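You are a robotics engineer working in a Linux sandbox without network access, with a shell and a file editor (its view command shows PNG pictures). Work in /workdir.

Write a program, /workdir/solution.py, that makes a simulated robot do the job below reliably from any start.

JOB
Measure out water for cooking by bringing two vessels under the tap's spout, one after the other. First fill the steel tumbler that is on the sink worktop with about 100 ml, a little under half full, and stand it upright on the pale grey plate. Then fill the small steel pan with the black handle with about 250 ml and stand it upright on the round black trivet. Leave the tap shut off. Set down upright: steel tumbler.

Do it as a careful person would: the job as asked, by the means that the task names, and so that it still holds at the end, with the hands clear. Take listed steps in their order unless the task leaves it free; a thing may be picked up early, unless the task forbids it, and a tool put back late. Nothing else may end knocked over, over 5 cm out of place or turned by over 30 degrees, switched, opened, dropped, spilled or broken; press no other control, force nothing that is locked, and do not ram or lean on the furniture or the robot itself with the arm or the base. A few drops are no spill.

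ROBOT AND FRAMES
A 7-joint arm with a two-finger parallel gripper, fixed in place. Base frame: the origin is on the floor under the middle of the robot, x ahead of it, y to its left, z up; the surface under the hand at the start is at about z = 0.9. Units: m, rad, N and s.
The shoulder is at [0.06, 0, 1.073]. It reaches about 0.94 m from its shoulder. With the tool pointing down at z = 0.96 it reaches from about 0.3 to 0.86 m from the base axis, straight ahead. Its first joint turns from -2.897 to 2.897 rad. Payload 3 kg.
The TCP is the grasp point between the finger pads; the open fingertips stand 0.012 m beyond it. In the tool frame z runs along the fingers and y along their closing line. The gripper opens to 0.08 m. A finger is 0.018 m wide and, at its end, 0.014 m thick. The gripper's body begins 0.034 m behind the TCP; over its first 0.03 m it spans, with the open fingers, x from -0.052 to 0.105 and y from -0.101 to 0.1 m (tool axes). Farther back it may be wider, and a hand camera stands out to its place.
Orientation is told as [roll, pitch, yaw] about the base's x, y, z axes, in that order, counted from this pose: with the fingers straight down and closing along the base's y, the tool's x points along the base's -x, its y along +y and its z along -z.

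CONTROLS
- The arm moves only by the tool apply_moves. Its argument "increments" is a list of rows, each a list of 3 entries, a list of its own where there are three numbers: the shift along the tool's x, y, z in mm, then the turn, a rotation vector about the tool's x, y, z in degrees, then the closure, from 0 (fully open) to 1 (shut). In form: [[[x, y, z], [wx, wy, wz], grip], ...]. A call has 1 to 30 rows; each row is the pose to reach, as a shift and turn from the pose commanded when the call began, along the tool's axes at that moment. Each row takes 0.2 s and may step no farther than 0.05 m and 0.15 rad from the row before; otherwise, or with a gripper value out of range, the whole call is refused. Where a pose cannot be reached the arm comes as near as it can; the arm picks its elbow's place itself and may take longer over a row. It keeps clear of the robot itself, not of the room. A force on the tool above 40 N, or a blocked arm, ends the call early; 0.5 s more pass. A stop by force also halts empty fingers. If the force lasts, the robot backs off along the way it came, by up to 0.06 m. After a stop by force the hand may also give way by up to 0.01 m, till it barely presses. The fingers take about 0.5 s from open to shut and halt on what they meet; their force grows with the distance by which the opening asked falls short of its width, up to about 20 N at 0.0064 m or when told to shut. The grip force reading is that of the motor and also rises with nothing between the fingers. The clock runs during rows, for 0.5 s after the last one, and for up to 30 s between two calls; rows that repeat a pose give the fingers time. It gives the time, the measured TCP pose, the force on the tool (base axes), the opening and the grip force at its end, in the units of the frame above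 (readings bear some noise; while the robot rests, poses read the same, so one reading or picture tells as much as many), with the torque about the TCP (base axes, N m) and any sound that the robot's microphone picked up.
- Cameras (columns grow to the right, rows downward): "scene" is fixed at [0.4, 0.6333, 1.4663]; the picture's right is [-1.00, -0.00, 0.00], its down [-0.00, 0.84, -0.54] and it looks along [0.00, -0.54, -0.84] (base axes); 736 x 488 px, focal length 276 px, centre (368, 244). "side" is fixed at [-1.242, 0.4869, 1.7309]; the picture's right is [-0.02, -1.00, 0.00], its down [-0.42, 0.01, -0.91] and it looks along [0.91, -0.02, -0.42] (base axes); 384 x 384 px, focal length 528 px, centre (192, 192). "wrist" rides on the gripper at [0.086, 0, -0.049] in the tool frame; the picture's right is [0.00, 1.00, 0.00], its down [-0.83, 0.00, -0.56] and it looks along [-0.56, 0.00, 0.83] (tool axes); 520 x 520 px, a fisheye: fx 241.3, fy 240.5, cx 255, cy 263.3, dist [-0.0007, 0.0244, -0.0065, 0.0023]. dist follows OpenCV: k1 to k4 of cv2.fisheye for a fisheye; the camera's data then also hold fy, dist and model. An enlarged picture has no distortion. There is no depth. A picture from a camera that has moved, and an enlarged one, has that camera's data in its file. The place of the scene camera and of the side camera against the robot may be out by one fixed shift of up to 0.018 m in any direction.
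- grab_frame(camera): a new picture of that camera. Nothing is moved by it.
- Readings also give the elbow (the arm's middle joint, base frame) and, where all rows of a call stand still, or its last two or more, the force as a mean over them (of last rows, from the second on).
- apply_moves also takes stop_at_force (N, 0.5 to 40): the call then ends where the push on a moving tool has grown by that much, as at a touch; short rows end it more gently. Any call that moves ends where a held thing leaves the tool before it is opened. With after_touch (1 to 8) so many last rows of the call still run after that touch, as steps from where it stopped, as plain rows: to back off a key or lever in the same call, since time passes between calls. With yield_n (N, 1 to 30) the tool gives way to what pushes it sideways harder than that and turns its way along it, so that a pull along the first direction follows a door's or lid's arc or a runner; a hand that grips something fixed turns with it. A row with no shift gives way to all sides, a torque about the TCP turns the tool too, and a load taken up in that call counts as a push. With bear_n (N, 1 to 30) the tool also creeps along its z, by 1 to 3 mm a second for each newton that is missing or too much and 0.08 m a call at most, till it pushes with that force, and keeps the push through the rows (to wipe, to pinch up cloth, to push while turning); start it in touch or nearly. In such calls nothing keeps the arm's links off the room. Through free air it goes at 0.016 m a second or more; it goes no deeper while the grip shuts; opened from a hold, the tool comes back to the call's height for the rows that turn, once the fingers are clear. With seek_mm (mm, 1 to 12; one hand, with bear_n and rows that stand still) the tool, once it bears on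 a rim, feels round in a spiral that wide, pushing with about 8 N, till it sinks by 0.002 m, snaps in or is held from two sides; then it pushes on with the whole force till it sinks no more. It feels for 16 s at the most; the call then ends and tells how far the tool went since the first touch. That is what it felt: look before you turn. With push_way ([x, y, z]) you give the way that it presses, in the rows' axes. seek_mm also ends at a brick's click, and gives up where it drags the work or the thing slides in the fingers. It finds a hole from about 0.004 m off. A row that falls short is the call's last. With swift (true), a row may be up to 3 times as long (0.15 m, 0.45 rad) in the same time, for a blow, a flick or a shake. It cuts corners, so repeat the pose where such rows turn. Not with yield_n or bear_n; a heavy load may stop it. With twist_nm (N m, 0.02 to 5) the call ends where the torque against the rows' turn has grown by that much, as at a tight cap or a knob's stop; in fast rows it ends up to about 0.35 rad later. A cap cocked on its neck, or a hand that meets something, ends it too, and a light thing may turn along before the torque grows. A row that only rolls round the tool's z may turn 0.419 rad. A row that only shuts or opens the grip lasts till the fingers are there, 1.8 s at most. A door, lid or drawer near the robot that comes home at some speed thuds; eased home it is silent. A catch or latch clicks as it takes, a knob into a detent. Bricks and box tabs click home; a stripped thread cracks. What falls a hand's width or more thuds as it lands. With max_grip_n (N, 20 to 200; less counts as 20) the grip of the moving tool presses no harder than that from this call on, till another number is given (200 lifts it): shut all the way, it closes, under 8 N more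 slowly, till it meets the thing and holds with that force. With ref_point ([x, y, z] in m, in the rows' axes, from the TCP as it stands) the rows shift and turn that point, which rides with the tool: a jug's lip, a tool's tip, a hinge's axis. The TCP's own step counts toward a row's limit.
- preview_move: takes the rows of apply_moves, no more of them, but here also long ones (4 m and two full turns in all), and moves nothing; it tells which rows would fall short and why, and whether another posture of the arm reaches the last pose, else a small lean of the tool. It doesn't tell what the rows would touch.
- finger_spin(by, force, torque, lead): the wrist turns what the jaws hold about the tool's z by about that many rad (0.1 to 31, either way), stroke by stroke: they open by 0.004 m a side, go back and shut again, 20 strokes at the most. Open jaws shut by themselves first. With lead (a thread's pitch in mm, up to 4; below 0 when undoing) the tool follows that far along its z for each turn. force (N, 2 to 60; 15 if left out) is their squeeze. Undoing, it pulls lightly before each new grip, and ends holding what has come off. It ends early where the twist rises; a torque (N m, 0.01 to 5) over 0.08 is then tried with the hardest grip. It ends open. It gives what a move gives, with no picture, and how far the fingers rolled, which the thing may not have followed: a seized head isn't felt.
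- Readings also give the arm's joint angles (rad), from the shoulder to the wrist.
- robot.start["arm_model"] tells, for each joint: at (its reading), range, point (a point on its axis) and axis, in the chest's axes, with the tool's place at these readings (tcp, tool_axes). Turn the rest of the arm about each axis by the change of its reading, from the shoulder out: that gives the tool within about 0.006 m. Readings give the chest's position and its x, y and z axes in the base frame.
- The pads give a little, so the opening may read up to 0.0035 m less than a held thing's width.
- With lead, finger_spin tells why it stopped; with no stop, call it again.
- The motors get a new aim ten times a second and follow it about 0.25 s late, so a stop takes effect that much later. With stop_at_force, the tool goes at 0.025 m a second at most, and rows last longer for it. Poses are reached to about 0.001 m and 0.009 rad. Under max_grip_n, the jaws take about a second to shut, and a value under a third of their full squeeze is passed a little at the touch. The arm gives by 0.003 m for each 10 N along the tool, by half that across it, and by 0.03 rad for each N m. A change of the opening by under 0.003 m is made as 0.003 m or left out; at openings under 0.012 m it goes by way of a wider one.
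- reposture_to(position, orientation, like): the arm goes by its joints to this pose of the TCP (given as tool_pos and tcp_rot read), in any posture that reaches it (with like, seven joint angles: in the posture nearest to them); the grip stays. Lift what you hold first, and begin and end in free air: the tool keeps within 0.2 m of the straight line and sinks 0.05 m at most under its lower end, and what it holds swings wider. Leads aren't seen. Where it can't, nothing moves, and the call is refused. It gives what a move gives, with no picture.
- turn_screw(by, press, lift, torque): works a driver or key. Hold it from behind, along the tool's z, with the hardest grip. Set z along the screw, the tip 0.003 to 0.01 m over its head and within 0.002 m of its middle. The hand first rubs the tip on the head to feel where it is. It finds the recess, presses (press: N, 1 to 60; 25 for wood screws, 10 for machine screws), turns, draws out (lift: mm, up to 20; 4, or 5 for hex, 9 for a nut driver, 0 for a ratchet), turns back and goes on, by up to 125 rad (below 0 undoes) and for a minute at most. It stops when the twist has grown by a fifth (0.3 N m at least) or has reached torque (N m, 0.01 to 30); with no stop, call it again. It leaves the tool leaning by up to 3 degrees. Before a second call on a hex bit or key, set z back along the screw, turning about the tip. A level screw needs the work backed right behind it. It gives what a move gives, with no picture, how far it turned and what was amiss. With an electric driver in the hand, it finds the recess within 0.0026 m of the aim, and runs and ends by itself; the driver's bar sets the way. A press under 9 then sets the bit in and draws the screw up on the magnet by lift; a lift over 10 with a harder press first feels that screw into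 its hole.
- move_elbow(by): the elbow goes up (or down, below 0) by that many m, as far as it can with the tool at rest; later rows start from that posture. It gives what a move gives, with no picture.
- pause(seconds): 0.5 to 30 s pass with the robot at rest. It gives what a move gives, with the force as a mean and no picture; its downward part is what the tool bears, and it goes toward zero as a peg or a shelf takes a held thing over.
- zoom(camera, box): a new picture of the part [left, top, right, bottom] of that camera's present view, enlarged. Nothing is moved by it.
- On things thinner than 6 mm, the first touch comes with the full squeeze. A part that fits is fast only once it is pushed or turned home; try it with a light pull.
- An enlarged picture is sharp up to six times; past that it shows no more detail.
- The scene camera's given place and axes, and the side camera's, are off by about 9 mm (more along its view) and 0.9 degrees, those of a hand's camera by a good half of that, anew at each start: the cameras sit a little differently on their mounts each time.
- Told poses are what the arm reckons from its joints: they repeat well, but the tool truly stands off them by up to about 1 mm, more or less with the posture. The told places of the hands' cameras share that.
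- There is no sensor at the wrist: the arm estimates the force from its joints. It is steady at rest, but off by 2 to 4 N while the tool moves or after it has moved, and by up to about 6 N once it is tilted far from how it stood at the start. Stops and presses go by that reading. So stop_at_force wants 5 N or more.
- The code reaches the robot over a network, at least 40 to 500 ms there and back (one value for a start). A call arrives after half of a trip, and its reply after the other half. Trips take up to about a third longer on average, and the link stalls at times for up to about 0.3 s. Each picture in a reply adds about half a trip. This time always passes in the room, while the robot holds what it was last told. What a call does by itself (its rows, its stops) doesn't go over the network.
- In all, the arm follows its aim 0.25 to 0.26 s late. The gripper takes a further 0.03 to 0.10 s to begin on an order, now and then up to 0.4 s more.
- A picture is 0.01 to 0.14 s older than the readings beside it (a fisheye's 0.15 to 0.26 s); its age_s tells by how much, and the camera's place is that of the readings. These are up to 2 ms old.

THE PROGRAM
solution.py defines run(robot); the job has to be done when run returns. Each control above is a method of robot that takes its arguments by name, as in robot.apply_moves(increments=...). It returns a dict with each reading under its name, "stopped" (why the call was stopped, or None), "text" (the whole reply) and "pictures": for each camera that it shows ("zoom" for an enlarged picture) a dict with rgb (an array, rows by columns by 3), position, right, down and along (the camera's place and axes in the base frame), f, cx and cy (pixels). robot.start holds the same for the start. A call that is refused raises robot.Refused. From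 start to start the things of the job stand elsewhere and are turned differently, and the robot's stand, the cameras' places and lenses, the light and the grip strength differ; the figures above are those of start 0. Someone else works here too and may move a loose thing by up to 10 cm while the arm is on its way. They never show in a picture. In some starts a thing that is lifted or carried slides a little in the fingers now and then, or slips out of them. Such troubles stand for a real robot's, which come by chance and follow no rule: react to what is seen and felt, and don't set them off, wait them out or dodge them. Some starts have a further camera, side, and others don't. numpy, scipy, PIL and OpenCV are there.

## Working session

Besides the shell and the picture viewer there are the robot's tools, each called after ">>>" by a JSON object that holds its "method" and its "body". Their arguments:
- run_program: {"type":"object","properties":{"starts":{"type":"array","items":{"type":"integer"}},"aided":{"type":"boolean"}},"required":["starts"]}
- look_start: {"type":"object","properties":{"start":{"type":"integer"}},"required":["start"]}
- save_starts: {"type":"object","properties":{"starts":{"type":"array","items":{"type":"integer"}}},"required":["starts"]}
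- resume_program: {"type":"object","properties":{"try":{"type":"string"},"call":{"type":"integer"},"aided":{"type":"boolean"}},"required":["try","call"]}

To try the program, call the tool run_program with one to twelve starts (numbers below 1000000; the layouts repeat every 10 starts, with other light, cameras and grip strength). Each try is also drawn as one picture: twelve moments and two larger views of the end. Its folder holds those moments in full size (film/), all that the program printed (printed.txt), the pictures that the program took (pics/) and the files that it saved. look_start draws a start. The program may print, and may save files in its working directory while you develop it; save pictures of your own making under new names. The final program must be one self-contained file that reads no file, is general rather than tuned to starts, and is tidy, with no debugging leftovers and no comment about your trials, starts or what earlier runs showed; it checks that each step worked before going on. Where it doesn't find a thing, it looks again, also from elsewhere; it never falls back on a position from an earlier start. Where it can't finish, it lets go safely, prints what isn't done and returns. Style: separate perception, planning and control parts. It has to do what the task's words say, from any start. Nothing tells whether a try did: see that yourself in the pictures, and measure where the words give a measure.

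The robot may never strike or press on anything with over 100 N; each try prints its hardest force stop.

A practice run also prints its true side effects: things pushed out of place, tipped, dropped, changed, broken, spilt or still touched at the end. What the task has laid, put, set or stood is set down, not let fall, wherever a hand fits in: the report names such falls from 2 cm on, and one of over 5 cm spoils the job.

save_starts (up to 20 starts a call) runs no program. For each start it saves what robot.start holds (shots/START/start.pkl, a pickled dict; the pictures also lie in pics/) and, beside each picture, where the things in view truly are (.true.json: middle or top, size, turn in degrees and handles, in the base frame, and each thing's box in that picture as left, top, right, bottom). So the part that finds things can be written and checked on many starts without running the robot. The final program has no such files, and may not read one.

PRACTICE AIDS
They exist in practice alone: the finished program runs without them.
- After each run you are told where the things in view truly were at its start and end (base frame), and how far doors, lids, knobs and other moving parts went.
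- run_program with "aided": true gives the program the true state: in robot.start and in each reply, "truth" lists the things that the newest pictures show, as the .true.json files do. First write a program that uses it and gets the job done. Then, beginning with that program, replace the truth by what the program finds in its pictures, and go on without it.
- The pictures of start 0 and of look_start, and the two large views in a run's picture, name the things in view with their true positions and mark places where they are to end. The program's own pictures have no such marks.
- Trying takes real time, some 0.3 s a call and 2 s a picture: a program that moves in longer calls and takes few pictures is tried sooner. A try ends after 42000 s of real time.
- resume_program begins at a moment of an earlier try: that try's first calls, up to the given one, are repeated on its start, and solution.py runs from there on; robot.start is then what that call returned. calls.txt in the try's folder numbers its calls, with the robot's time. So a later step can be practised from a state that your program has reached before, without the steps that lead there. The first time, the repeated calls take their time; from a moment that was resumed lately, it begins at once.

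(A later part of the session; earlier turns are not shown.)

```bash
cd /workdir; for d in runs/023_*; do echo == $d; sed -n '/steel tumbler: 10/,/Stopped/p' $d/log.txt | sed -n '/serve\/pick/,$p' | grep -vE "follow (plate|trivet|steel)" | cut -c1-260 | head -48; done
```

```text
== runs/023_start14
  #57 apply t 107.1 (420s) p [0.1981, 0.7078, 1.09] r [0.002, -0.431, 1.115] F [2.0, -1.1, -0.5] T [0.11, 0.11, -0.03] w 0.0556 0.0 q [1.01, 0.35, 0.43, 1.71, -0.39, 0.72, 0.52]   serve/pick
  #58 repos t 108.5 (432s) p [0.1977, 0.7066, 1.0901] r [0.0, -0.438, 1.119] F [1.6, -0.5, -0.3] T [0.05, 0.13, -0.08] w 0.0556 0.0 q [1.37, 0.32, 0.02, 1.73, -0.2, 0.68, 0.4] {'position': [0.197733396945868, 0.7070337226614398, 1.0901], 'like': [1.39410921372
   plan cost 22.8 clear 0.036 at [29, 0, 39] swivel 0.09 end -0.00 [0.194 0.393 0.949] [225.  13.] [ 1.21 -0.1  -0.    2.5   0.11  0.95 -2.79] top 1.124
  #59 apply t 115.1 (489s) p [0.1931, 0.3934, 1.0893] r [-0.002, -0.225, -2.362] F [2.2, 2.1, 1.5] T [-0.12, 0.16, -0.02] w 0.0556 0.1 q [1.22, -0.29, -0.01, 2.3, 0.09, 1.33, -2.75]   serve/pick/approach/go
  #60 grab_frame (492s) {'camera': 'wrist'} serve/pick/approach
   follow pan [0.2919 0.4861 0.9   ] 44.5 0.82
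  #61 apply t 119.5 (530s) p [0.1957, 0.3918, 0.9993] r [-0.002, -0.225, -2.363] F [0.7, 0.1, 2.4] T [0.06, 0.02, 0.02] w 0.0556 0.0 q [1.21, -0.19, -0.0, 2.45, 0.1, 1.09, -2.78] {'stop_at_force': 7}  serve/pick/approach
  #62 grab_frame (532s) {'camera': 'wrist'} serve/pick/approach
   follow pan [0.2926 0.4867 0.9   ] 44.7 0.66
  #63 apply t 122.4 (555s) p [0.1968, 0.3907, 0.9482] r [0.0, -0.227, -2.363] F [1.3, 0.1, 2.5] T [-0.05, 0.23, -0.01] w 0.0556 0.2 q [1.2, -0.1, 0.0, 2.5, 0.11, 0.95, -2.79] {'stop_at_force': 7}  serve/pick
  #64 apply t 123.6 (566s) p [0.197, 0.391, 0.9489] r [0.002, -0.229, -2.365] F [2.7, -0.6, 2.2] T [0.06, 0.47, -0.27] w 0.0016 38.8 q [1.2, -0.1, 0.0, 2.5, 0.11, 0.96, -2.79]   serve/pick
  #65 apply t 125.0 (579s) p [0.1966, 0.3905, 0.9489] r [0.005, -0.222, -2.358] F [2.1, 0.4, 1.3] T [-0.14, 0.27, -0.3] w 0.056 0.1 q [1.2, -0.1, 0.0, 2.5, 0.1, 0.95, -2.79]   serve/pick
  #66 apply t 127.7 (604s) p [0.196, 0.3919, 1.0892] r [0.005, -0.22, -2.36] F [1.6, -0.1, -0.9] T [0.02, 0.23, -0.2] w 0.056 0.1 q [1.18, -0.29, 0.02, 2.31, 0.09, 1.33, -2.76]   serve/pick
  #67 apply t 128.5 (611s) p [0.1961, 0.3919, 1.0895] r [0.005, -0.222, -2.358] F [1.5, -0.2, -0.7] T [0.02, 0.22, -0.19] w 0.056 0.1 q [1.18, -0.29, 0.02, 2.3, 0.09, 1.34, -2.76]   serve/pick
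   plan cost 6.1 clear 0.036 at [29, 0, 39] swivel 0.02 end 0.02 [0.197 0.392 0.949] [225.  13.] [ 1.19 -0.1   0.02  2.5   0.11  0.95 -2.8 ] top 1.089
  #68 apply t 130.5 (624s) p [0.1971, 0.3926, 1.0895] r [0.004, -0.229, -2.358] F [0.8, 0.5, 0.1] T [-0.07, 0.17, -0.09] w 0.056 0.0 q [1.18, -0.28, 0.01, 2.3, 0.09, 1.34, -2.76]   serve/pick/approach/go
  #69 grab_frame (625s) {'camera': 'wrist'} serve/pick/approach
   follow pan [0.2937 0.4852 0.9   ] 45.5 0.81
  #70 apply t 134.9 (658s) p [0.1984, 0.3892, 0.9988] r [-0.004, -0.225, -2.351] F [0.5, -0.7, 3.0] T [0.21, 0.0, 0.08] w 0.056 0.0 q [1.18, -0.2, 0.02, 2.45, 0.11, 1.09, -2.8] {'stop_at_force': 7}  serve/pick/approach
  #71 grab_frame (660s) {'camera': 'wrist'} serve/pick/approach
   follow pan [0.2941 0.4851 0.9   ] 45.5 0.67
  #72 apply t 137.8 (683s) p [0.1999, 0.3883, 0.9489] r [-0.004, -0.225, -2.351] F [1.8, -0.3, 2.5] T [-0.08, 0.16, -0.03] w 0.056 0.0 q [1.17, -0.11, 0.02, 2.5, 0.11, 0.95, -2.82] {'stop_at_force': 7}  serve/pick
  #73 apply t 139.0 (694s) p [0.2, 0.3884, 0.9493] r [-0.005, -0.227, -2.344] F [1.5, -0.3, 3.0] T [0.06, 0.16, -0.04] w 0.0018 37.1 q [1.17, -0.11, 0.02, 2.5, 0.12, 0.96, -2.82]   serve/pick
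  #74 apply t 140.2 (705s) p [0.1999, 0.3884, 0.9494] r [0.004, -0.222, -2.346] F [1.2, 0.2, 2.2] T [-0.1, 0.04, -0.01] w 0.0562 0.1 q [1.17, -0.11, 0.03, 2.5, 0.1, 0.95, -2.81]   serve/pick
  #75 apply t 143.0 (728s) p [0.1986, 0.3885, 1.0893] r [0.004, -0.222, -2.346] F [0.4, 0.5, -1.4] T [-0.31, 0.05, -0.25] w 0.0562 0.1 q [1.2, -0.3, -0.01, 2.31, 0.08, 1.34, -2.77]   serve/pick
  #76 apply t 143.8 (736s) p [0.1986, 0.3885, 1.0891] r [0.004, -0.222, -2.346] F [0.4, 0.5, -1.3] T [-0.31, 0.03, -0.24] w 0.0562 0.1 q [1.2, -0.3, -0.01, 2.31, 0.08, 1.34, -2.77]   serve/pick
   plan cost 6.0 clear 0.036 at [29, 0, 39] swivel 0.01 end -0.01 [0.199 0.389 0.949] [226.  13.] [ 1.21 -0.11 -0.01  2.5   0.11  0.95 -2.81] top 1.089
  #77 apply t 145.7 (753s) p [0.1994, 0.389, 1.089] r [0.004, -0.222, -2.346] F [0.7, -0.3, 0.0] T [-0.2, 0.09, -0.14] w 0.0562 0.1 q [1.2, -0.3, -0.01, 2.31, 0.08, 1.34, -2.77]   serve/pick/approach/go
  #78 grab_frame (755s) {'camera': 'wrist'} serve/pick/approach
   follow pan [0.2937 0.4854 0.9   ] 46.9 0.81
  #79 apply t 150.2 (788s) p [0.2016, 0.3876, 0.9985] r [-0.004, -0.227, -2.327] F [0.4, -0.4, 3.0] T [0.12, 0.03, 0.01] w 0.0562 0.0 q [1.2, -0.19, -0.01, 2.45, 0.09, 1.1, -2.82] {'stop_at_force': 7}  serve/pick/approach
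  #80 grab_frame (790s) {'camera': 'wrist'} serve/pick/approach
   follow pan [0.2943 0.4858 0.9   ] 47.0 0.7
  #81 apply t 153.1 (813s) p [0.2019, 0.387, 0.9495] r [-0.003, -0.227, -2.318] F [-0.2, -0.9, 3.2] T [0.03, -0.25, 0.13] w 0.0562 0.1 q [1.19, -0.11, -0.0, 2.5, 0.1, 0.96, -2.84] {'stop_at_force': 7}  serve/pick
  #82 apply t 154.1 (822s) p [0.2019, 0.3869, 0.9499] r [-0.004, -0.22, -2.318] F [0.4, 0.0, 2.9] T [-0.03, -0.1, 0.05] w 0.002 39.0 q [1.19, -0.11, -0.0, 2.51, 0.1, 0.95, -2.84]   serve/pick
  #83 apply t 155.2 (833s) p [0.2024, 0.3871, 0.9497] r [-0.004, -0.222, -2.318] F [0.7, 0.0, 1.6] T [-0.13, -0.15, 0.1] w 0.0564 0.1 q [1.19, -0.11, -0.0, 2.51, 0.1, 0.96, -2.84]   serve/pick
  #84 apply t 158.0 (857s) p [0.2018, 0.3867, 1.0889] r [0.002, -0.221, -2.318] F [1.0, 0.6, -0.7] T [-0.1, 0.12, -0.29] w 0.0564 0.1 q [1.18, -0.3, 0.01, 2.31, 0.08, 1.34, -2.81]   serve/pick
Stopped: the fingers got no hold of the pan
== runs/023_start19
  #57 apply t 116.9 (376s) p [0.6231, 0.3082, 1.0895] r [-0.002, -0.435, 2.241] F [1.8, 0.7, -0.3] T [0.14, 0.11, 0.0] w 0.0555 0.1 q [0.21, 0.35, 0.2, 1.57, 0.36, 1.36, -1.93]   serve/pick
  #58 repos t 118.2 (387s) p [0.624, 0.3084, 1.0901] r [-0.002, -0.436, 2.249] F [0.8, 0.5, 1.4] T [-0.32, 0.18, -0.04] w 0.0555 0.1 q [0.37, 0.35, 0.01, 1.55, 0.42, 1.39, -1.98] {'position': [0.6238132837027319, 0.3086750064784132, 1.0898], 'like': [0.3807595
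   plan cost 13.2 clear 0.036 at [29, 0, 36] swivel 0.08 end -0.08 [0.365 0.089 0.949] [180.  13.] [ 0.33 -0.39 -0.08  2.79  0.03  0.96 -2.9 ] top 1.090
  #59 apply t 121.8 (413s) p [0.3642, 0.0899, 1.0892] r [0.002, -0.228, 3.138] F [1.1, 1.1, 0.9] T [0.02, 0.16, -0.03] w 0.0555 0.2 q [0.32, -0.6, -0.06, 2.56, 0.03, 1.4, -2.87]   serve/pick/approach/go
  #60 grab_frame (416s) {'camera': 'wrist'} serve/pick/approach
   follow pan [0.502  0.0893 0.9   ] -0.2 0.84
  #61 apply t 126.8 (451s) p [0.3673, 0.0895, 0.9992] r [-0.002, -0.22, 3.14] F [1.1, 0.7, 1.8] T [0.09, 0.2, -0.17] w 0.0555 0.0 q [0.34, -0.49, -0.08, 2.72, 0.02, 1.12, -2.88] {'stop_at_force': 7}  serve/pick/approach
      TRUE milk pan [0.368, 0.172, 0.949] tilt 0 yaw 179.0 now None in tool [ 0.012 -0.082  0.049]
  #62 grab_frame (455s) {'camera': 'wrist'} serve/pick/approach
   follow pan [0.4959 0.0988 0.9   ] 2.3 0.26
   searched pan [0.4452 0.1673 0.9   ] 9.3 0.48
   approach broke pan 2 False False
  #63 apply t 129.9 (479s) p [0.3657, 0.0897, 1.0887] r [0.002, -0.229, 3.138] F [1.4, 1.7, 1.1] T [-0.13, 0.03, -0.15] w 0.0555 0.0 q [0.34, -0.6, -0.08, 2.56, 0.02, 1.4, -2.86]   serve/pick/approach
   plan cost 7.2 clear 0.036 at [29, 0, 36] swivel 0.10 end -0.10 [0.367 0.09  0.949] [180.  13.] [ 0.35 -0.39 -0.1   2.78  0.03  0.96 -2.89] top 1.089
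  #64 apply t 132.0 (496s) p [0.3668, 0.0894, 1.0891] r [-0.002, -0.22, -3.134] F [1.0, 0.8, 0.9] T [0.06, 0.02, -0.13] w 0.0555 0.1 q [0.35, -0.6, -0.08, 2.56, 0.02, 1.39, -2.87]   serve/pick/approach/go
  #65 grab_frame (499s) {'camera': 'wrist'} serve/pick/approach
   searched trivet [0.3776 0.3356 0.9   ] 0.0 0.54
   follow pan [0.4787 0.1015 0.9   ] 4.8 0.07
   searched pan [0.4443 0.1676 0.9   ] -0.7 0.7
   approach broke pan 1 True True
  #66 apply t 134.0 (503s) p [0.3668, 0.0894, 1.0891] r [0.002, -0.229, 3.133] F [1.3, 0.9, 1.7] T [-0.02, -0.13, -0.18] w 0.0555 0.0 q [0.34, -0.59, -0.08, 2.56, 0.02, 1.4, -2.86]   serve/pick/approach
   plan cost 9.6 clear 0.036 at [29, 0, 39] swivel 0.09 end 0.09 [0.309 0.169 0.949] [179.  13.] [ 0.46 -0.47  0.09  2.85  0.19  0.96 -2.72] top 1.089
  #67 apply t 136.5 (516s) p [0.3092, 0.17, 1.0892] r [0.0, -0.22, 3.133] F [1.2, -1.3, 1.1] T [0.15, 0.15, 0.01] w 0.0555 0.1 q [0.46, -0.68, 0.06, 2.62, 0.15, 1.4, -2.67]   serve/pick/approach/go
  #68 grab_frame (519s) {'camera': 'wrist'} serve/pick/approach
   searched trivet [0.3778 0.3357 0.9   ] -0.0 0.63
   follow pan [0.4447 0.1673 0.9   ] -1.0 0.92
  #69 apply t 141.3 (557s) p [0.31, 0.1695, 0.9994] r [0.002, -0.229, 3.117] F [0.7, 0.1, 5.2] T [0.07, 0.06, 0.02] w 0.0555 0.2 q [0.45, -0.57, 0.08, 2.79, 0.18, 1.13, -2.69] {'stop_at_force': 7}  serve/pick/approach
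  #70 grab_frame (561s) {'camera': 'wrist'} serve/pick/approach
   follow pan [0.4454 0.167  0.9   ] -1.1 0.68
  #71 apply t 144.7 (586s) p [0.3106, 0.1695, 0.949] r [-0.002, -0.22, 3.128] F [1.3, 1.6, 2.8] T [-0.36, 0.03, -0.01] w 0.0555 0.1 q [0.46, -0.47, 0.08, 2.85, 0.19, 0.95, -2.72] {'stop_at_force': 7}  serve/pick
  #72 apply t 145.8 (596s) p [0.3106, 0.1695, 0.9491] r [-0.005, -0.222, 3.127] F [1.2, 1.1, 3.3] T [-0.23, 0.05, -0.07] w 0.0016 23.9 q [0.47, -0.47, 0.08, 2.86, 0.19, 0.95, -2.72]   serve/pick
  #73 apply t 147.5 (610s) p [0.3106, 0.1695, 0.9491] r [0.0, -0.22, 3.126] F [1.7, 1.7, 3.0] T [-0.25, 0.12, -0.06] w 0.0559 0.0 q [0.46, -0.47, 0.08, 2.85, 0.19, 0.95, -2.72]   serve/pick
  #74 apply t 150.5 (633s) p [0.3105, 0.1698, 1.0888] r [0.001, -0.229, 3.115] F [0.1, 0.4, 0.1] T [0.03, 0.01, -0.02] w 0.0559 0.1 q [0.44, -0.67, 0.07, 2.62, 0.15, 1.4, -2.66]   serve/pick
  #75 apply t 151.4 (641s) p [0.3105, 0.1698, 1.0884] r [0.001, -0.229, 3.115] F [0.2, 0.5, 0.2] T [0.02, 0.01, -0.02] w 0.0559 0.2 q [0.44, -0.67, 0.07, 2.62, 0.16, 1.4, -2.66]   serve/pick
   plan cost 8.9 clear 0.036 at [29, 0, 39] swivel 0.09 end 0.09 [0.31  0.17  0.949] [179.  13.] [ 0.46 -0.46  0.09  2.85  0.19  0.95 -2.72] top 1.089
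  #76 apply t 153.6 (657s) p [0.3103, 0.1698, 1.0885] r [0.0, -0.22, 3.124] F [1.0, -0.1, 0.5] T [0.01, 0.15, -0.05] w 0.0559 0.0 q [0.45, -0.68, 0.07, 2.62, 0.15, 1.39, -2.67]   serve/pick/approach/go
  #77 grab_frame (659s) {'camera': 'wrist'} serve/pick/approach
   searched trivet [0.3778 0.336  0.9   ] -0.0 0.74
   follow pan [0.4453 0.1677 0.9   ] -0.7 0.92
  #78 apply t 158.5 (691s) p [0.3104, 0.1695, 0.9991] r [0.0, -0.222, 3.124] F [1.1, 1.0, 2.0] T [-0.08, 0.12, 0.16] w 0.0559 0.1 q [0.47, -0.57, 0.07, 2.79, 0.17, 1.12, -2.69] {'stop_at_force': 7}  serve/pick/approach
  #79 grab_frame (696s) {'camera': 'wrist'} serve/pick/approach
   follow pan [0.4457 0.1672 0.9   ] -0.8 0.73
  #80 apply t 161.9 (719s) p [0.3109, 0.1691, 0.9493] r [0.002, -0.229, 3.133] F [0.1, 0.6, 2.2] T [0.04, -0.02, 0.02] w 0.0559 0.1 q [0.48, -0.46, 0.07, 2.85, 0.18, 0.96, -2.72] {'stop_at_force': 7}  serve/pick
  #81 apply t 163.2 (730s) p [0.311, 0.1691, 0.9495] r [-0.002, -0.231, 3.133] F [0.4, 0.2, 2.2] T [0.12, 0.06, 0.0] w 0.0019 24.1 q [0.48, -0.46, 0.06, 2.85, 0.18, 0.96, -2.72]   serve/pick
  #82 apply t 164.6 (741s) p [0.3109, 0.1691, 0.949] r [-0.004, -0.232, 3.133] F [-0.7, 0.9, 3.3] T [0.07, -0.04, 0.01] w 0.0563 0.0 q [0.48, -0.46, 0.06, 2.85, 0.18, 0.96, -2.72]   serve/pick
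  #83 apply t 167.6 (765s) p [0.3103, 0.1684, 1.0889] r [-0.007, -0.223, 3.124] F [1.1, 1.9, 0.9] T [-0.19, 0.13, -0.07] w 0.0563 0.1 q [0.46, -0.68, 0.05, 2.62, 0.15, 1.4, -2.67]   serve/pick
  #84 apply t 168.5 (773s) p [0.3103, 0.1685, 1.0887] r [-0.007, -0.223, 3.124] F [1.1, 1.9, 0.9] T [-0.19, 0.12, -0.07] w 0.0563 0.1 q [0.46, -0.68, 0.05, 2.62, 0.15, 1.4, -2.67]   serve/pick
   plan cost 8.9 clear 0.036 at [29, 0, 39] swivel 0.08 end 0.08 [0.311 0.169 0.949] [179.  13.] [ 0.47 -0.46  0.08  2.85  0.18  0.95 -2.72] top 1.089
```

```bash
cd /workdir; ls; ls src dev; wc -l src/*.py; cat dev/build.sh; cat dev/ed.py
```

```text
__pycache__
dev
pics
runs
shots
solution.py
src
start0
v
dev:
build.sh
c1.py
c2.py
cal.pkl
data.py
e1.py
e2.py
e3.py
e4.py
e5.py
e6.py
e7.py
e8.py
ed.py
fake.py
fk.sh
g1.py
g2.py
g3.py
k1.py
k2.py
k3.py
kin0.py
kin1.py
lev.py
lib0.py
ls.py
mc.py
mont.py
mounts.pkl
p0_head.py
rect.py
room0.py
s1.py
s2.py
s3.py
s4.py
s5.py
see0.py
see1.py
show.sh
stubjob.py
t1.py
t10.py
t11.py
t12.py
t13.py
t14.py
t15.py
t16.py
t17.py
t18.py
t19.py
t2.py
t20.py
t21.py
t22.py
t23.py
t3.py
t4.py
t5.py
t6.py
t7.py
t8.py
t9.py

src:
a_head.py
b_shapes.py
c_see.py
d_plan.py
e_control.py
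f_job.py
old
spy.py
stub.py
x_askew.py
x_lean.py
x_level.py
x_tilt.py
   81 src/a_head.py
  112 src/b_shapes.py
  348 src/c_see.py
  297 src/d_plan.py
   95 src/e_control.py
  363 src/f_job.py
   52 src/spy.py
  189 src/stub.py
   21 src/x_askew.py
   10 src/x_lean.py
   30 src/x_level.py
   30 src/x_tilt.py
 1628 total
#!/bin/bash
# build.sh dev|final [extra files]
cd /workdir/src
if [ "$1" = final ]; then cat a_head.py b_shapes.py c_see.py d_plan.py e_control.py f_job.py | grep -v '# DEV$' > ../solution.py
else shift; cat a_head.py b_shapes.py c_see.py d_plan.py e_control.py spy.py f_job.py "$@" > ../solution.py; fi
python3 -m py_compile ../solution.py && wc -l ../solution.py
def sub(f,old,new):
    s=open(f).read(); assert s.count(old)==1,(f,old,s.count(old)); open(f,'w').write(s.replace(old,new))
def between(f,a,b,new):
    s=open(f).read(); i=s.index(a); j=s.index(b,i) if b else len(s); open(f,'w').write(s[:i]+new+s[j:])
```

```bash
cd /workdir/src; cat a_head.py b_shapes.py d_plan.py
```

```text
"""Measure water from the tap into a tumbler and a pan.

The tap is opened to a thin stream. Each vessel is held under it, weighed by
the arm while it fills, and stood on its place. Then the tap is shut.

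Parts: geometry, the things' shapes, perception, planning, control, the job.
A pose is [x, y, z, yaw, lean]: the hand is turned by yaw about the vertical,
and its fingers lean from straight down toward that heading.
"""
import time
from dataclasses import dataclass, replace

import cv2
import numpy as np
from scipy.spatial.transform import Rotation


class Trouble(Exception):
    """A step of the job cannot be done."""


class Dropped(Trouble):
    """The vessel has left the fingers."""


# ---------------------------------------------------------------- geometry

rad = np.radians
UP = np.array([0.0, 0.0, 1.0])
TOOL_DOWN = np.diag([-1.0, 1.0, -1.0])


def turn(axis, angle):
    """Rotation matrices about a unit axis, for one angle or many."""
    x, y, z = axis
    k = np.array([[0, -z, y], [z, 0, -x], [-y, x, 0]], float)
    angle = np.asarray(angle, float)[..., None, None]
    return np.eye(3) + np.sin(angle) * k + (1 - np.cos(angle)) * (k @ k)


def wrap(angle):
    return (angle + np.pi) % (2 * np.pi) - np.pi


def level(heading):
    """The level unit vector of a heading."""
    heading = np.asarray(heading, float)
    return np.stack([np.cos(heading), np.sin(heading), 0 * heading], -1)


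def length(vectors):
    return np.linalg.norm(vectors, axis=-1)


def shifted(poses, by):
    return poses + np.r_[by, 0, 0]


def tool_axes(poses):
    poses = np.asarray(poses, float)
    return turn(UP, poses[..., 3]) @ turn((0, -1, 0), poses[..., 4]) @ TOOL_DOWN


class Frame:
    """A level frame: an origin and a heading."""

    def __init__(self, origin, heading=0.0):
        self.origin = np.array(origin, float)
        self.heading = heading
        self.axes = turn(UP, heading)

    def out(self, points):
        return np.asarray(points, float) @ self.axes.T + self.origin

    def into(self, points):
        return (np.asarray(points, float) - self.origin) @ self.axes

    def pose(self, point, yaw, lean):
        """The pose at a point of this frame, with its angles in degrees."""
        return np.r_[self.out(point), self.heading + rad(yaw), rad(lean)]



# ------------------------------------------------------- the things' shapes

# Cues are mixes of the logarithms of red, green and blue. The worktop is
# bluer than all that stands on it.
BLUE, LIGHT = np.array([-1.0, 0.0, 1.0]), np.full(3, 1 / 3)


@dataclass
class Edge:
    """A line of points. Seen from above, its cue is greater on its right
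    side; without a cue any contrast counts."""
    points: np.ndarray
    cue: np.ndarray = None


def ring(radius, height, cue, degrees=(0, 360)):
    return Edge(radius * level(rad(np.arange(*degrees, 5))) + height * UP, cue)


def lines(corners, cue):
    """Straight edges from corner to corner, without the corners."""
    corners = np.array(corners, float)
    return [Edge(np.linspace(a, b, int(length(b - a) / 0.01))[2:-2], cue)
            for a, b in zip(corners, corners[1:])]


# The sink's frame has its origin on the floor under the tap's column, x
# toward the back wall and y to the left.
TOP, BASIN_FLOOR = 0.9, 0.72
BACK_WALL, FRONT_EDGE, SIDE_WALL = 0.0697, -0.55, -0.307
FLANGE = [(-0.46, 0.249), (-0.46, -0.253), (0.0526, -0.253), (0.0526, 0.249), (-0.46, 0.249)]
WORKTOP = [(FRONT_EDGE, 0.7), (FRONT_EDGE, SIDE_WALL), (BACK_WALL, SIDE_WALL), (BACK_WALL, 0.7)]
SINK_OUTLINE = (lines([(u, v, TOP + 0.0006) for u, v in FLANGE], BLUE)
                + lines([(u, v, TOP) for u, v in WORKTOP], -BLUE))
BASIN = (-0.422, -0.205), (-0.06, 0.205)
OUTLET = np.array([-0.19, 0.0, 1.11])
SPOUT = [(0, 0, TOP)] + [(0.095 * (np.cos(a) - 1), 0, 1.162 + 0.095 * np.sin(a))
                         for a in np.linspace(0, np.pi, 7)] + [(-0.19, 0, 1.118)]
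LEVER_HUB = np.array([0.0, -0.065, 0.952])
LEVER_ARM = 0.086                # from the hub to where the lever is held
LEVER_PLAY = rad(0.9)            # no water comes up to this angle
TAP_FLOW = 88.0                  # ml/s for each rad past it
WEIGHT_OF_ML = 0.00981
LEDGE = (0.0, 0.15, 0.895), (0.0, 0.7, 0.895)     # where small things lie by the wall
TOWEL_RAIL = (0.0, 0.33, 1.44), (0.0, 0.69, 1.44)
SHOULDER = np.array([0.06, 0.0, 1.073])
ROBOT_POLE = (-0.169, 0.179, 0.7), (-0.169, 0.179, 1.55), (0.0, 0.2, 1.55)


@dataclass
class Thing:
    """A round, upright thing. Its frame has its origin in the middle of its
    foot and heads away from its handle, if it has one."""
    name: str
    radius: float
    height: float
    rings: tuple = ()
    wall: tuple = ()             # (radius, height) at both ends of a straight side
    handle: tuple = ()           # (reach, height, half width) along the handle
    floor: float = 0.0           # height at which other things stand on it
    red: tuple = ()              # (radius, height) of its red parts
    frame: Frame = None

    @property
    def place(self):
        return self.frame.origin

    @property
    def outline(self):
        """Its rings, then the two sides of its handle."""
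        if not self.handle:
            return self.rings
        reaches, heights, widths = np.array(self.handle).T
        x = np.linspace(0.105, 0.19, 24)
        left = np.c_[-x, np.interp(x, reaches, widths), np.interp(x, reaches, heights)]
        return *self.rings, Edge(left, BLUE + LIGHT), Edge(left[::-1] * [1, -1, 1], BLUE + LIGHT)

    @property
    def discs(self):
        """The middles and radii of level discs that fill it."""
        discs = [(0, 0, z, self.radius) for z in np.linspace(0.1, 1, 7) * self.height]
        if self.handle:
            reaches, heights, widths = np.array(self.handle).T
            discs += [(-x, 0, np.interp(x, reaches, heights), np.interp(x, reaches, widths) + 0.003)
                      for x in np.arange(self.radius, reaches[-1], 0.008)]
        discs = np.array(discs)
        return self.frame.out(discs[:, :3]), discs[:, 3]

    def contour(self, camera):
        """Its two flanks and its foot, as a camera at this point of its frame sees them."""
        (foot, _), (mouth, height) = self.wall
        toward = np.arctan2(camera[1], camera[0])
        spread = np.arccos(min((foot + (mouth - foot) * camera[2] / height) / length(camera[:2]), 1))
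        radii, heights = np.linspace(*self.wall, 45).T[..., None]
        return ([radii * level(toward + side * spread) + heights * UP for side in (-1, 1)]
                + [foot * level(toward + spread * np.linspace(-1, 1, 45))])

    def at(self, origin, heading=0.0):
        return replace(self, frame=Frame(origin, heading))


TUMBLER = Thing("steel tumbler", 0.039, 0.094,
                rings=(ring(0.0324, 0.0888, LIGHT), ring(0.0397, 0.0926, None)),
                wall=((0.0269, 0.0), (0.034, 0.085)))
PAN = Thing("pan", 0.072, 0.072, rings=(ring(0.0695, 0.0718, BLUE - LIGHT / 2, (115, 425)),),
            handle=((0.105, 0.0623, 0.0113), (0.165, 0.0782, 0.0155), (0.2, 0.0875, 0.0155)))
PLATE = Thing("plate", 0.098, 0.022, rings=(ring(0.0981, 0.019, BLUE - LIGHT / 2),), floor=0.005)
TRIVET = Thing("trivet", 0.09, 0.018, rings=(ring(0.0908, 0.0141, BLUE + LIGHT / 2),), floor=0.018)
MIXER = Thing("mixer", 0.11, 0.39, red=((0.06, 0.03), (0.06, 0.07), (0.05, 0.11)))
BOTTLE = Thing("bottle", 0.04, 0.225, red=((0.015, 0.01), (0.015, 0.14), (0.008, 0.185)))

# ---------------------------------------------------------------- planning

# Spheres (x, y, z, radius) in the tool's frame round the hand and its camera.
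HAND_SPHERES = (
    [(0, 0, z, 0.052) for z in (-0.245, -0.2, -0.16)]
    + [(0, 0, -0.125, 0.048), (-0.012, -0.065, -0.122, 0.026), (0.012, -0.065, -0.122, 0.026)]
    + [(0, y, z, r) for y in np.linspace(-0.082, 0.082, 7)
       for z, r in ((-0.054, 0.023), (-0.082, 0.028))]
    + [(-0.036, 0, -0.07, 0.022), (-0.036, 0, -0.09, 0.022)]
    + [(0.05, 0, -0.088, 0.014), (0.07, 0, -0.076, 0.014), (0.093, 0, -0.06, 0.021)])


class Kinematics:
    """The arm's chain, for many postures at once."""

    def __init__(self, start):
        model, chest = start["arm_model"], np.array(start["chest position"])
        self.rest = np.array(model["at"])
        self.low, self.high = np.array(model["range"]).T
        self.points = np.array(model["point"]) + chest
        self.axes = np.array(model["axis"]) / length(model["axis"])[:, None]
        self.tcp = np.array(model["tcp"]) + chest
        self.tool = Rotation.from_matrix(np.array(model["tool_axes"]).T).as_matrix()

    def forward(self, q):
        """TCP, tool axes, and each joint's point and axis."""
        rot, shift = np.tile(np.eye(3), (len(q), 1, 1)), np.zeros((len(q), 3))
        points, axes = [], []
        for j, (point, axis) in enumerate(zip(self.points, self.axes)):
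            points.append(rot @ point + shift)
            axes.append(rot @ axis)
            rot = rot @ turn(axis, q[:, j] - self.rest[j])
            shift = points[-1] - rot @ point
        return (rot @ self.tcp + shift, rot @ self.tool,
                np.stack(points, 1), np.stack(axes, 1))

    def follow(self, q, poses):
        """The least change of joints that reaches the poses, as the arm
        itself picks it, and how far each stays short."""
        goal = tool_axes(poses)
        for _ in range(3):
            tcp, tool, points, axes = self.forward(q)
            twist = np.cross(tool, goal, axis=1).sum(2) / 2
            error = np.concatenate([poses[:, :3] - tcp, 0.3 * twist], 1)
            jac = np.concatenate([np.cross(axes, tcp[:, None] - points), 0.3 * axes], 2)
            square = jac.transpose(0, 2, 1) @ jac + 2e-5 * np.eye(6)
            step = (jac @ np.linalg.solve(square, error[..., None]))[..., 0]
            step /= np.maximum(1, np.abs(step).max(1) / 0.4)[:, None]
            q = np.clip(q + step, self.low, self.high)
        return q, length(error)

    def swivelled(self, q, pose, angle):
        """The posture for the same pose with the elbow so far from straight up."""
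        q = q[None].copy()
        for _ in range(30):
            q[0, 2] -= np.clip(q[0, 2] - angle, -0.15, 0.15)
            q, _ = self.follow(q, pose[None])
        return q[0]

    def spheres(self, q, on_tool):
        """Centres and radii of spheres round the elbow, forearm and wrist,
        followed by those that ride on the tool."""
        tcp, tool, points, axes = self.forward(q)
        wrist, along, across = points[:, 4], axes[:, 4], axes[:, 5]
        motor = tcp - 0.207 * tool[:, :, 2]
        links = [(points[:, 3], 0.09), (points[:, 2], 0.075), ((wrist + motor) / 2, 0.054)]
        links += [(wrist - back * along + side * across, r) for back, side, r in (
            (0.3, 0, 0.065), (0.22, 0, 0.063), (0.17, 0.045, 0.05), (0.115, 0.08, 0.042),
            (0.06, 0.085, 0.045), (0, 0.08, 0.056), (0, 0.04, 0.056), (0, -0.005, 0.056))]
        centres = np.concatenate([np.stack([c for c, _ in links], 1),
                                  tcp[:, None] + on_tool[:, :3] @ tool.transpose(0, 2, 1)], 1)
        return centres, np.r_[[r for _, r in links], on_tool[:, 3]]


def finger_spheres(opening):
    return [(0, side * (opening / 2 + y), z, 0.01) for side in (-1, 1)
            for y, z in ((0.007, 0.003), (0.012, -0.012), (0.017, -0.026))]


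def load_spheres(vessel, how):
    """Spheres in the tool's frame round a vessel that is held in this way."""
    if vessel.handle:
        spheres = [(*(0.036 * level(a) + 0.036 * UP), 0.039) for a in rad(np.arange(0, 360, 45))]
        spheres += [(-reach, 0, z, r) for reach, z, r in vessel.handle]
    else:
        spheres = [(0, 0, 0.032, 0.035), (0, 0, 0.066, 0.04)]
    spheres = np.array(spheres)
    return np.c_[how.in_tool(spheres[:, :3]), spheres[:, 3]]


class Room:
    """What there is to keep clear of: walls, worktop, rods and round things."""

    def __init__(self, sink, things, without=()):
        self.sink = sink
        self.things = [thing for thing in things if thing.name not in without]
        chains = {
            "spout": (sink.out(SPOUT), 0.014),
            "column": (sink.out([(0, 0, TOP), (0, 0, 0.975)]), 0.025),
            "hub": (sink.out([(0, 0, LEVER_HUB[2]), LEVER_HUB]), 0.018),
            "lever": (sink.out([LEVER_HUB, LEVER_HUB + 0.1 * UP]), 0.015),
            "stream": (sink.out([OUTLET, OUTLET - 0.4 * UP]), 0.005),
            "ledge": (sink.out(LEDGE), 0.04),
            "rail": (sink.out(TOWEL_RAIL), 0.02),
            "pole": (np.array(ROBOT_POLE), 0.03)}
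        for thing in self.things:
            if thing.handle:
                ends = [(-reach, 0, z) for reach, z, _ in thing.handle]
                chains[thing.name] = (thing.frame.out(ends), thing.handle[-1][2])
        rods = [(a, b - a, r) for name, (chain, r) in chains.items() if name not in without
                for a, b in zip(chain, chain[1:])]
        self.starts, self.spans, self.radii = map(np.array, zip(*rods))

    def distances(self, points):
        """Each point's distance to the surfaces, the rods and the things."""
        u, v, z = np.moveaxis(self.sink.into(points), -1, 0)
        (u0, v0), (u1, v1) = BASIN
        inside = np.maximum(np.minimum.reduce([u - u0, u1 - u, v - v0, v1 - v]), 0)
        top = np.where(inside > 0, np.hypot(inside, np.maximum(z - TOP, 0)), z - TOP)
        surfaces = np.minimum.reduce([top, z - BASIN_FLOOR, BACK_WALL - u, v - SIDE_WALL])
        along = points @ self.spans.T - (self.starts * self.spans).sum(1)
        share = np.clip(along / length(self.spans) ** 2, 0, 1)
        square = ((points ** 2).sum(-1)[..., None] - 2 * points @ self.starts.T
                  + length(self.starts) ** 2
                  - 2 * share * along + (share * length(self.spans)) ** 2)
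        rods = (np.sqrt(np.maximum(square, 0)) - self.radii).min(-1)
        things = np.ones_like(z)
        for thing in self.things:
            out = length(points[..., :2] - thing.place[:2]) - thing.radius
            up = z - thing.place[2] - thing.height
            things = np.minimum(things, np.where((out > 0) & (up > 0), np.hypot(out, up),
                                                 np.maximum(out, up)))
        return np.stack([surfaces, rods, things])


class Planner:
    """Picks among ways of doing a step, and bends the route that leads there,
    by playing the arm's motion through."""

    ROUTE_STEPS, LEG_STEPS = 24, 3
    TOUCH = -0.006               # the spheres are a little larger than the arm

    def __init__(self, kinematics):
        self.kinematics = kinematics
        self.random = np.random.default_rng(0)

    def routes(self, here, goals, bends):
        t = np.linspace(0, 1, self.ROUTE_STEPS + 1)[1:, None]
        return (here + t * (goals[:, None] - here)
                + 3 * t * (1 - t) * ((1 - t) * bends[:, :1] + t * bends[:, 1:]))

    def play(self, q, paths, room, hand, load):
        """The joints at the end, the cost and the least clearance of paths."""
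        kin, on_tool = self.kinematics, np.concatenate([hand, load])
        cost, least = np.zeros(len(q)), np.ones(len(q))
        self.log = []  # DEV
        for poses in paths.swapaxes(0, 1):
            before = q
            q, short = kin.follow(q, poses)
            centres, radii = kin.spheres(q, on_tool)
            gaps = room.distances(centres) - radii
            margins = np.minimum(q - kin.low, kin.high - q)
            travel = length(q - before)
            sideways = q[:, 2]  # DEV
            cost += (8 * np.exp(-np.maximum(gaps, -0.05) / 0.011).sum((0, 2))
                     + 5 * np.exp(-margins / 0.06).sum(1) + 2 * travel + 20 * travel ** 2
                     + (q[:, 2] / 0.9) ** 4 + 2000 * short)
            if len(load):
                cost += 10 * np.maximum(poses[:, 2] - TOP - 0.08, 0)
            least = np.minimum(least, gaps.min((0, 2)))
            least[short > 0.003] = -1
            self.log.append((gaps, sideways))  # DEV
        self.logs.append(self.log)  # DEV
        return q, cost, least

    def best(self, q, here, options, rooms, hand, load):
        """The route to the first pose of the best option, that option, and
        whether they are clear. The first room holds for the route, the second
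        for the option."""
        options = np.array(options)
        options[..., 3] += (here[3] + wrap(options[:, :1, 3] - here[3]) - options[:, :1, 3])
        unwound = options.copy()
        unwound[..., 3] -= 2 * np.pi * np.sign(options[:, :1, 3] - here[3])
        options = np.concatenate([options, unwound[np.abs(options[:, 0, 3] - here[3]) > 1.2]])
        spread = np.array([0.1, 0.1, 0.07, 0.6, 0.0 if len(load) else 0.5])
        inward = -level(np.arctan2(here[1], here[0]))
        seeds = [np.r_[by, 0, 0] for by in (0 * UP, 0.12 * UP, 0.06 * UP + 0.15 * inward)]
        plain = len(options) * len(seeds)
        picks = np.arange(plain + 200) % len(options)
        bends = np.array(seeds)[np.arange(plain + 200) // len(options) % 3, None].repeat(2, 1)
        bends[plain:] += self.random.normal(size=(200, 2, 5)) * spread
        for scale in (0.7, 0.5, 0.3, 0.2, 0.0):
            self.logs = []  # DEV
            routes = self.routes(here, options[picks, 0], bends)
            ends, cost, least = self.play(np.tile(q, (len(picks), 1)), routes, rooms[0], hand, load)
            if options.shape[1] > 1:
                legs = [np.linspace(a, b, self.LEG_STEPS + 1)[1:] for a, b in
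                        zip(options[picks].swapaxes(0, 1), options[picks].swapaxes(0, 1)[1:])]
                ends, more, less = self.play(ends, np.concatenate(legs).swapaxes(0, 1),
                                             rooms[1], hand, load)
                cost, least = cost + 2 * more, np.minimum(least, less)
            cost += 10 * ends[:, 2] ** 2 + 1000 * (least < self.TOUCH)
            order = np.argsort(cost)
            first, route, option = order[0], routes[order[0]], options[picks[order[0]]]
            kept = np.resize(order[:10], 120)
            picks, bends = picks[kept], bends[kept]
            picks[90:] = np.clip(picks[90:] + self.random.integers(-4, 5, 30), 0, len(options) - 1)
            bends[10:] += self.random.normal(size=(110, 2, 5)) * spread * scale
        G = np.array([g[:, first] for l in self.logs for g, _ in l]); S = np.array([w[first] for l in self.logs for _, w in l])  # DEV
        print('   plan cost %.1f clear %.3f' % (cost[first], least[first]), 'at', [int(i) for i in np.unravel_index(G.argmin(), G.shape)], 'swivel %.2f end %.2f' % (np.abs(S).max(), S[-1]), np.round(option[-1, :3], 3), np.round(np.degrees(option[-1, 3:])), np.round(ends[first], 2), 'top %.3f' % route[:, 2].max())  # DEV
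        return route, option, least[first] >= self.TOUCH


def lever_grips(sink, angle):
    """Ways to take the lever: from the front and right, under the spout's arch."""
    point = LEVER_HUB + LEVER_ARM * np.array([-np.sin(angle), 0, np.cos(angle)])
    grips = [sink.pose(point, yaw, lean) for yaw in (25, 30, 35, 40) for lean in (65, 70, 75, 80)]
    return [[shifted(grip, -0.06 * tool_axes(grip)[:, 2]), grip] for grip in grips]


@dataclass
class Handling:
    """How a vessel is held. Points are in the vessel's frame, angles in degrees."""
    point: tuple                 # of the TCP
    yaw: float
    lean: float
    opening: float               # of the fingers on their way to it
    widths: tuple                # the least and greatest opening of a good hold
    lead_in: tuple               # shifts from the grip of the poses before it
    fill_lean: float             # the lean that keeps the hand clear of the spout
    fill_reach: float            # from the TCP to the stream
    fill_step: float             # from beside the stream to under it
    sag: float                   # of the filled vessel in the fingers
    peeks: tuple                 # shifts from where it is stood that show its support

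    def in_tool(self, points):
        """Points of the held vessel in the tool's frame."""
        return np.subtract(points, self.point) @ tool_axes([0, 0, 0, rad(self.yaw), rad(self.lean)])


# The tumbler is taken from the side, under its lip. The pads close under the
# pan's handle, which then lies in the fingers as in a cradle.
HANDLING = {
    TUMBLER.name: Handling((-0.003, 0, 0.075), 0, 25, 0.08, (0.058, 0.073),
                           ((-0.025, 0, 0.11), (-0.025, 0, 0.06), (-0.025, 0, 0)),
                           50, 0.011, 0.06, 0, ((-0.02, 0, 0.07),)),
    PAN.name: Handling((-0.135, 0, 0.049), 180, 0, 0.056, (0.002, 0.014),
                       ((0, 0, 0.14), (0, 0, 0.05)),
                       -8, 0.155, 0.085, 2, ((0.2, 0.11, 0.05), (0.2, -0.11, 0.05)))}


def headings_round(place, degrees):
    """Headings to both sides of the one from the robot to a place."""
    return np.arctan2(place[1], place[0]) + rad(np.arange(-degrees, degrees + 1, 10))


def lead_in(how, grip):
    """The poses by which the open hand comes to a grip, or leaves it."""
    return [shifted(grip, turn(UP, grip[3] - rad(how.yaw)) @ by) for by in how.lead_in]


def vessel_grips(vessel):
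    """Ways to take a vessel, from a hover over it. At a handle that lies too
    near the robot, the wrist leans away."""
    how = HANDLING[vessel.name]
    if vessel.handle:
        reach = length((vessel.frame.out(how.point) - SHOULDER)[:2])
        lean = how.lean + np.interp(reach, (0.23, 0.3), (15, 0))
        grips = [vessel.frame.pose(how.point, how.yaw, lean)]
    else:
        grips = [Frame(vessel.place, heading).pose(how.point, how.yaw, how.lean)
                 for heading in headings_round(vessel.place, 90)]
    return [lead_in(how, grip) + [grip] for grip in grips]


def fill_poses(how, sink):
    """Ways to bring a held vessel under the outlet: beside it, then under it."""
    options = []
    for heading in sink.heading + rad(np.arange(-60, 61, 10)):
        stream = Frame(sink.out((*OUTLET[:2], TOP)), heading)
        options += [[stream.pose((-how.fill_reach - back, 0, height), how.yaw, how.fill_lean)
                     for back in (how.fill_step, 0)] for height in (0.04, 0.07)]
    return options


def stand_poses(how, support):
    """Ways to stand a held vessel on the middle of a support."""
    frames = [Frame(support.place + support.floor * UP, heading)
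              for heading in headings_round(support.place, 120)]
    return [[frame.pose(np.add(how.point, by), how.yaw, how.lean - how.sag)
             for by in (peek, 0.035 * UP, 0)] for peek in how.peeks for frame in frames]


def pose_gap(a, b):
    """How far two poses are apart, with a turn counted at a hand's length."""
    return length(a[:3] - b[:3]) + 0.1 * length(wrap(a[3:] - b[3:]))
```

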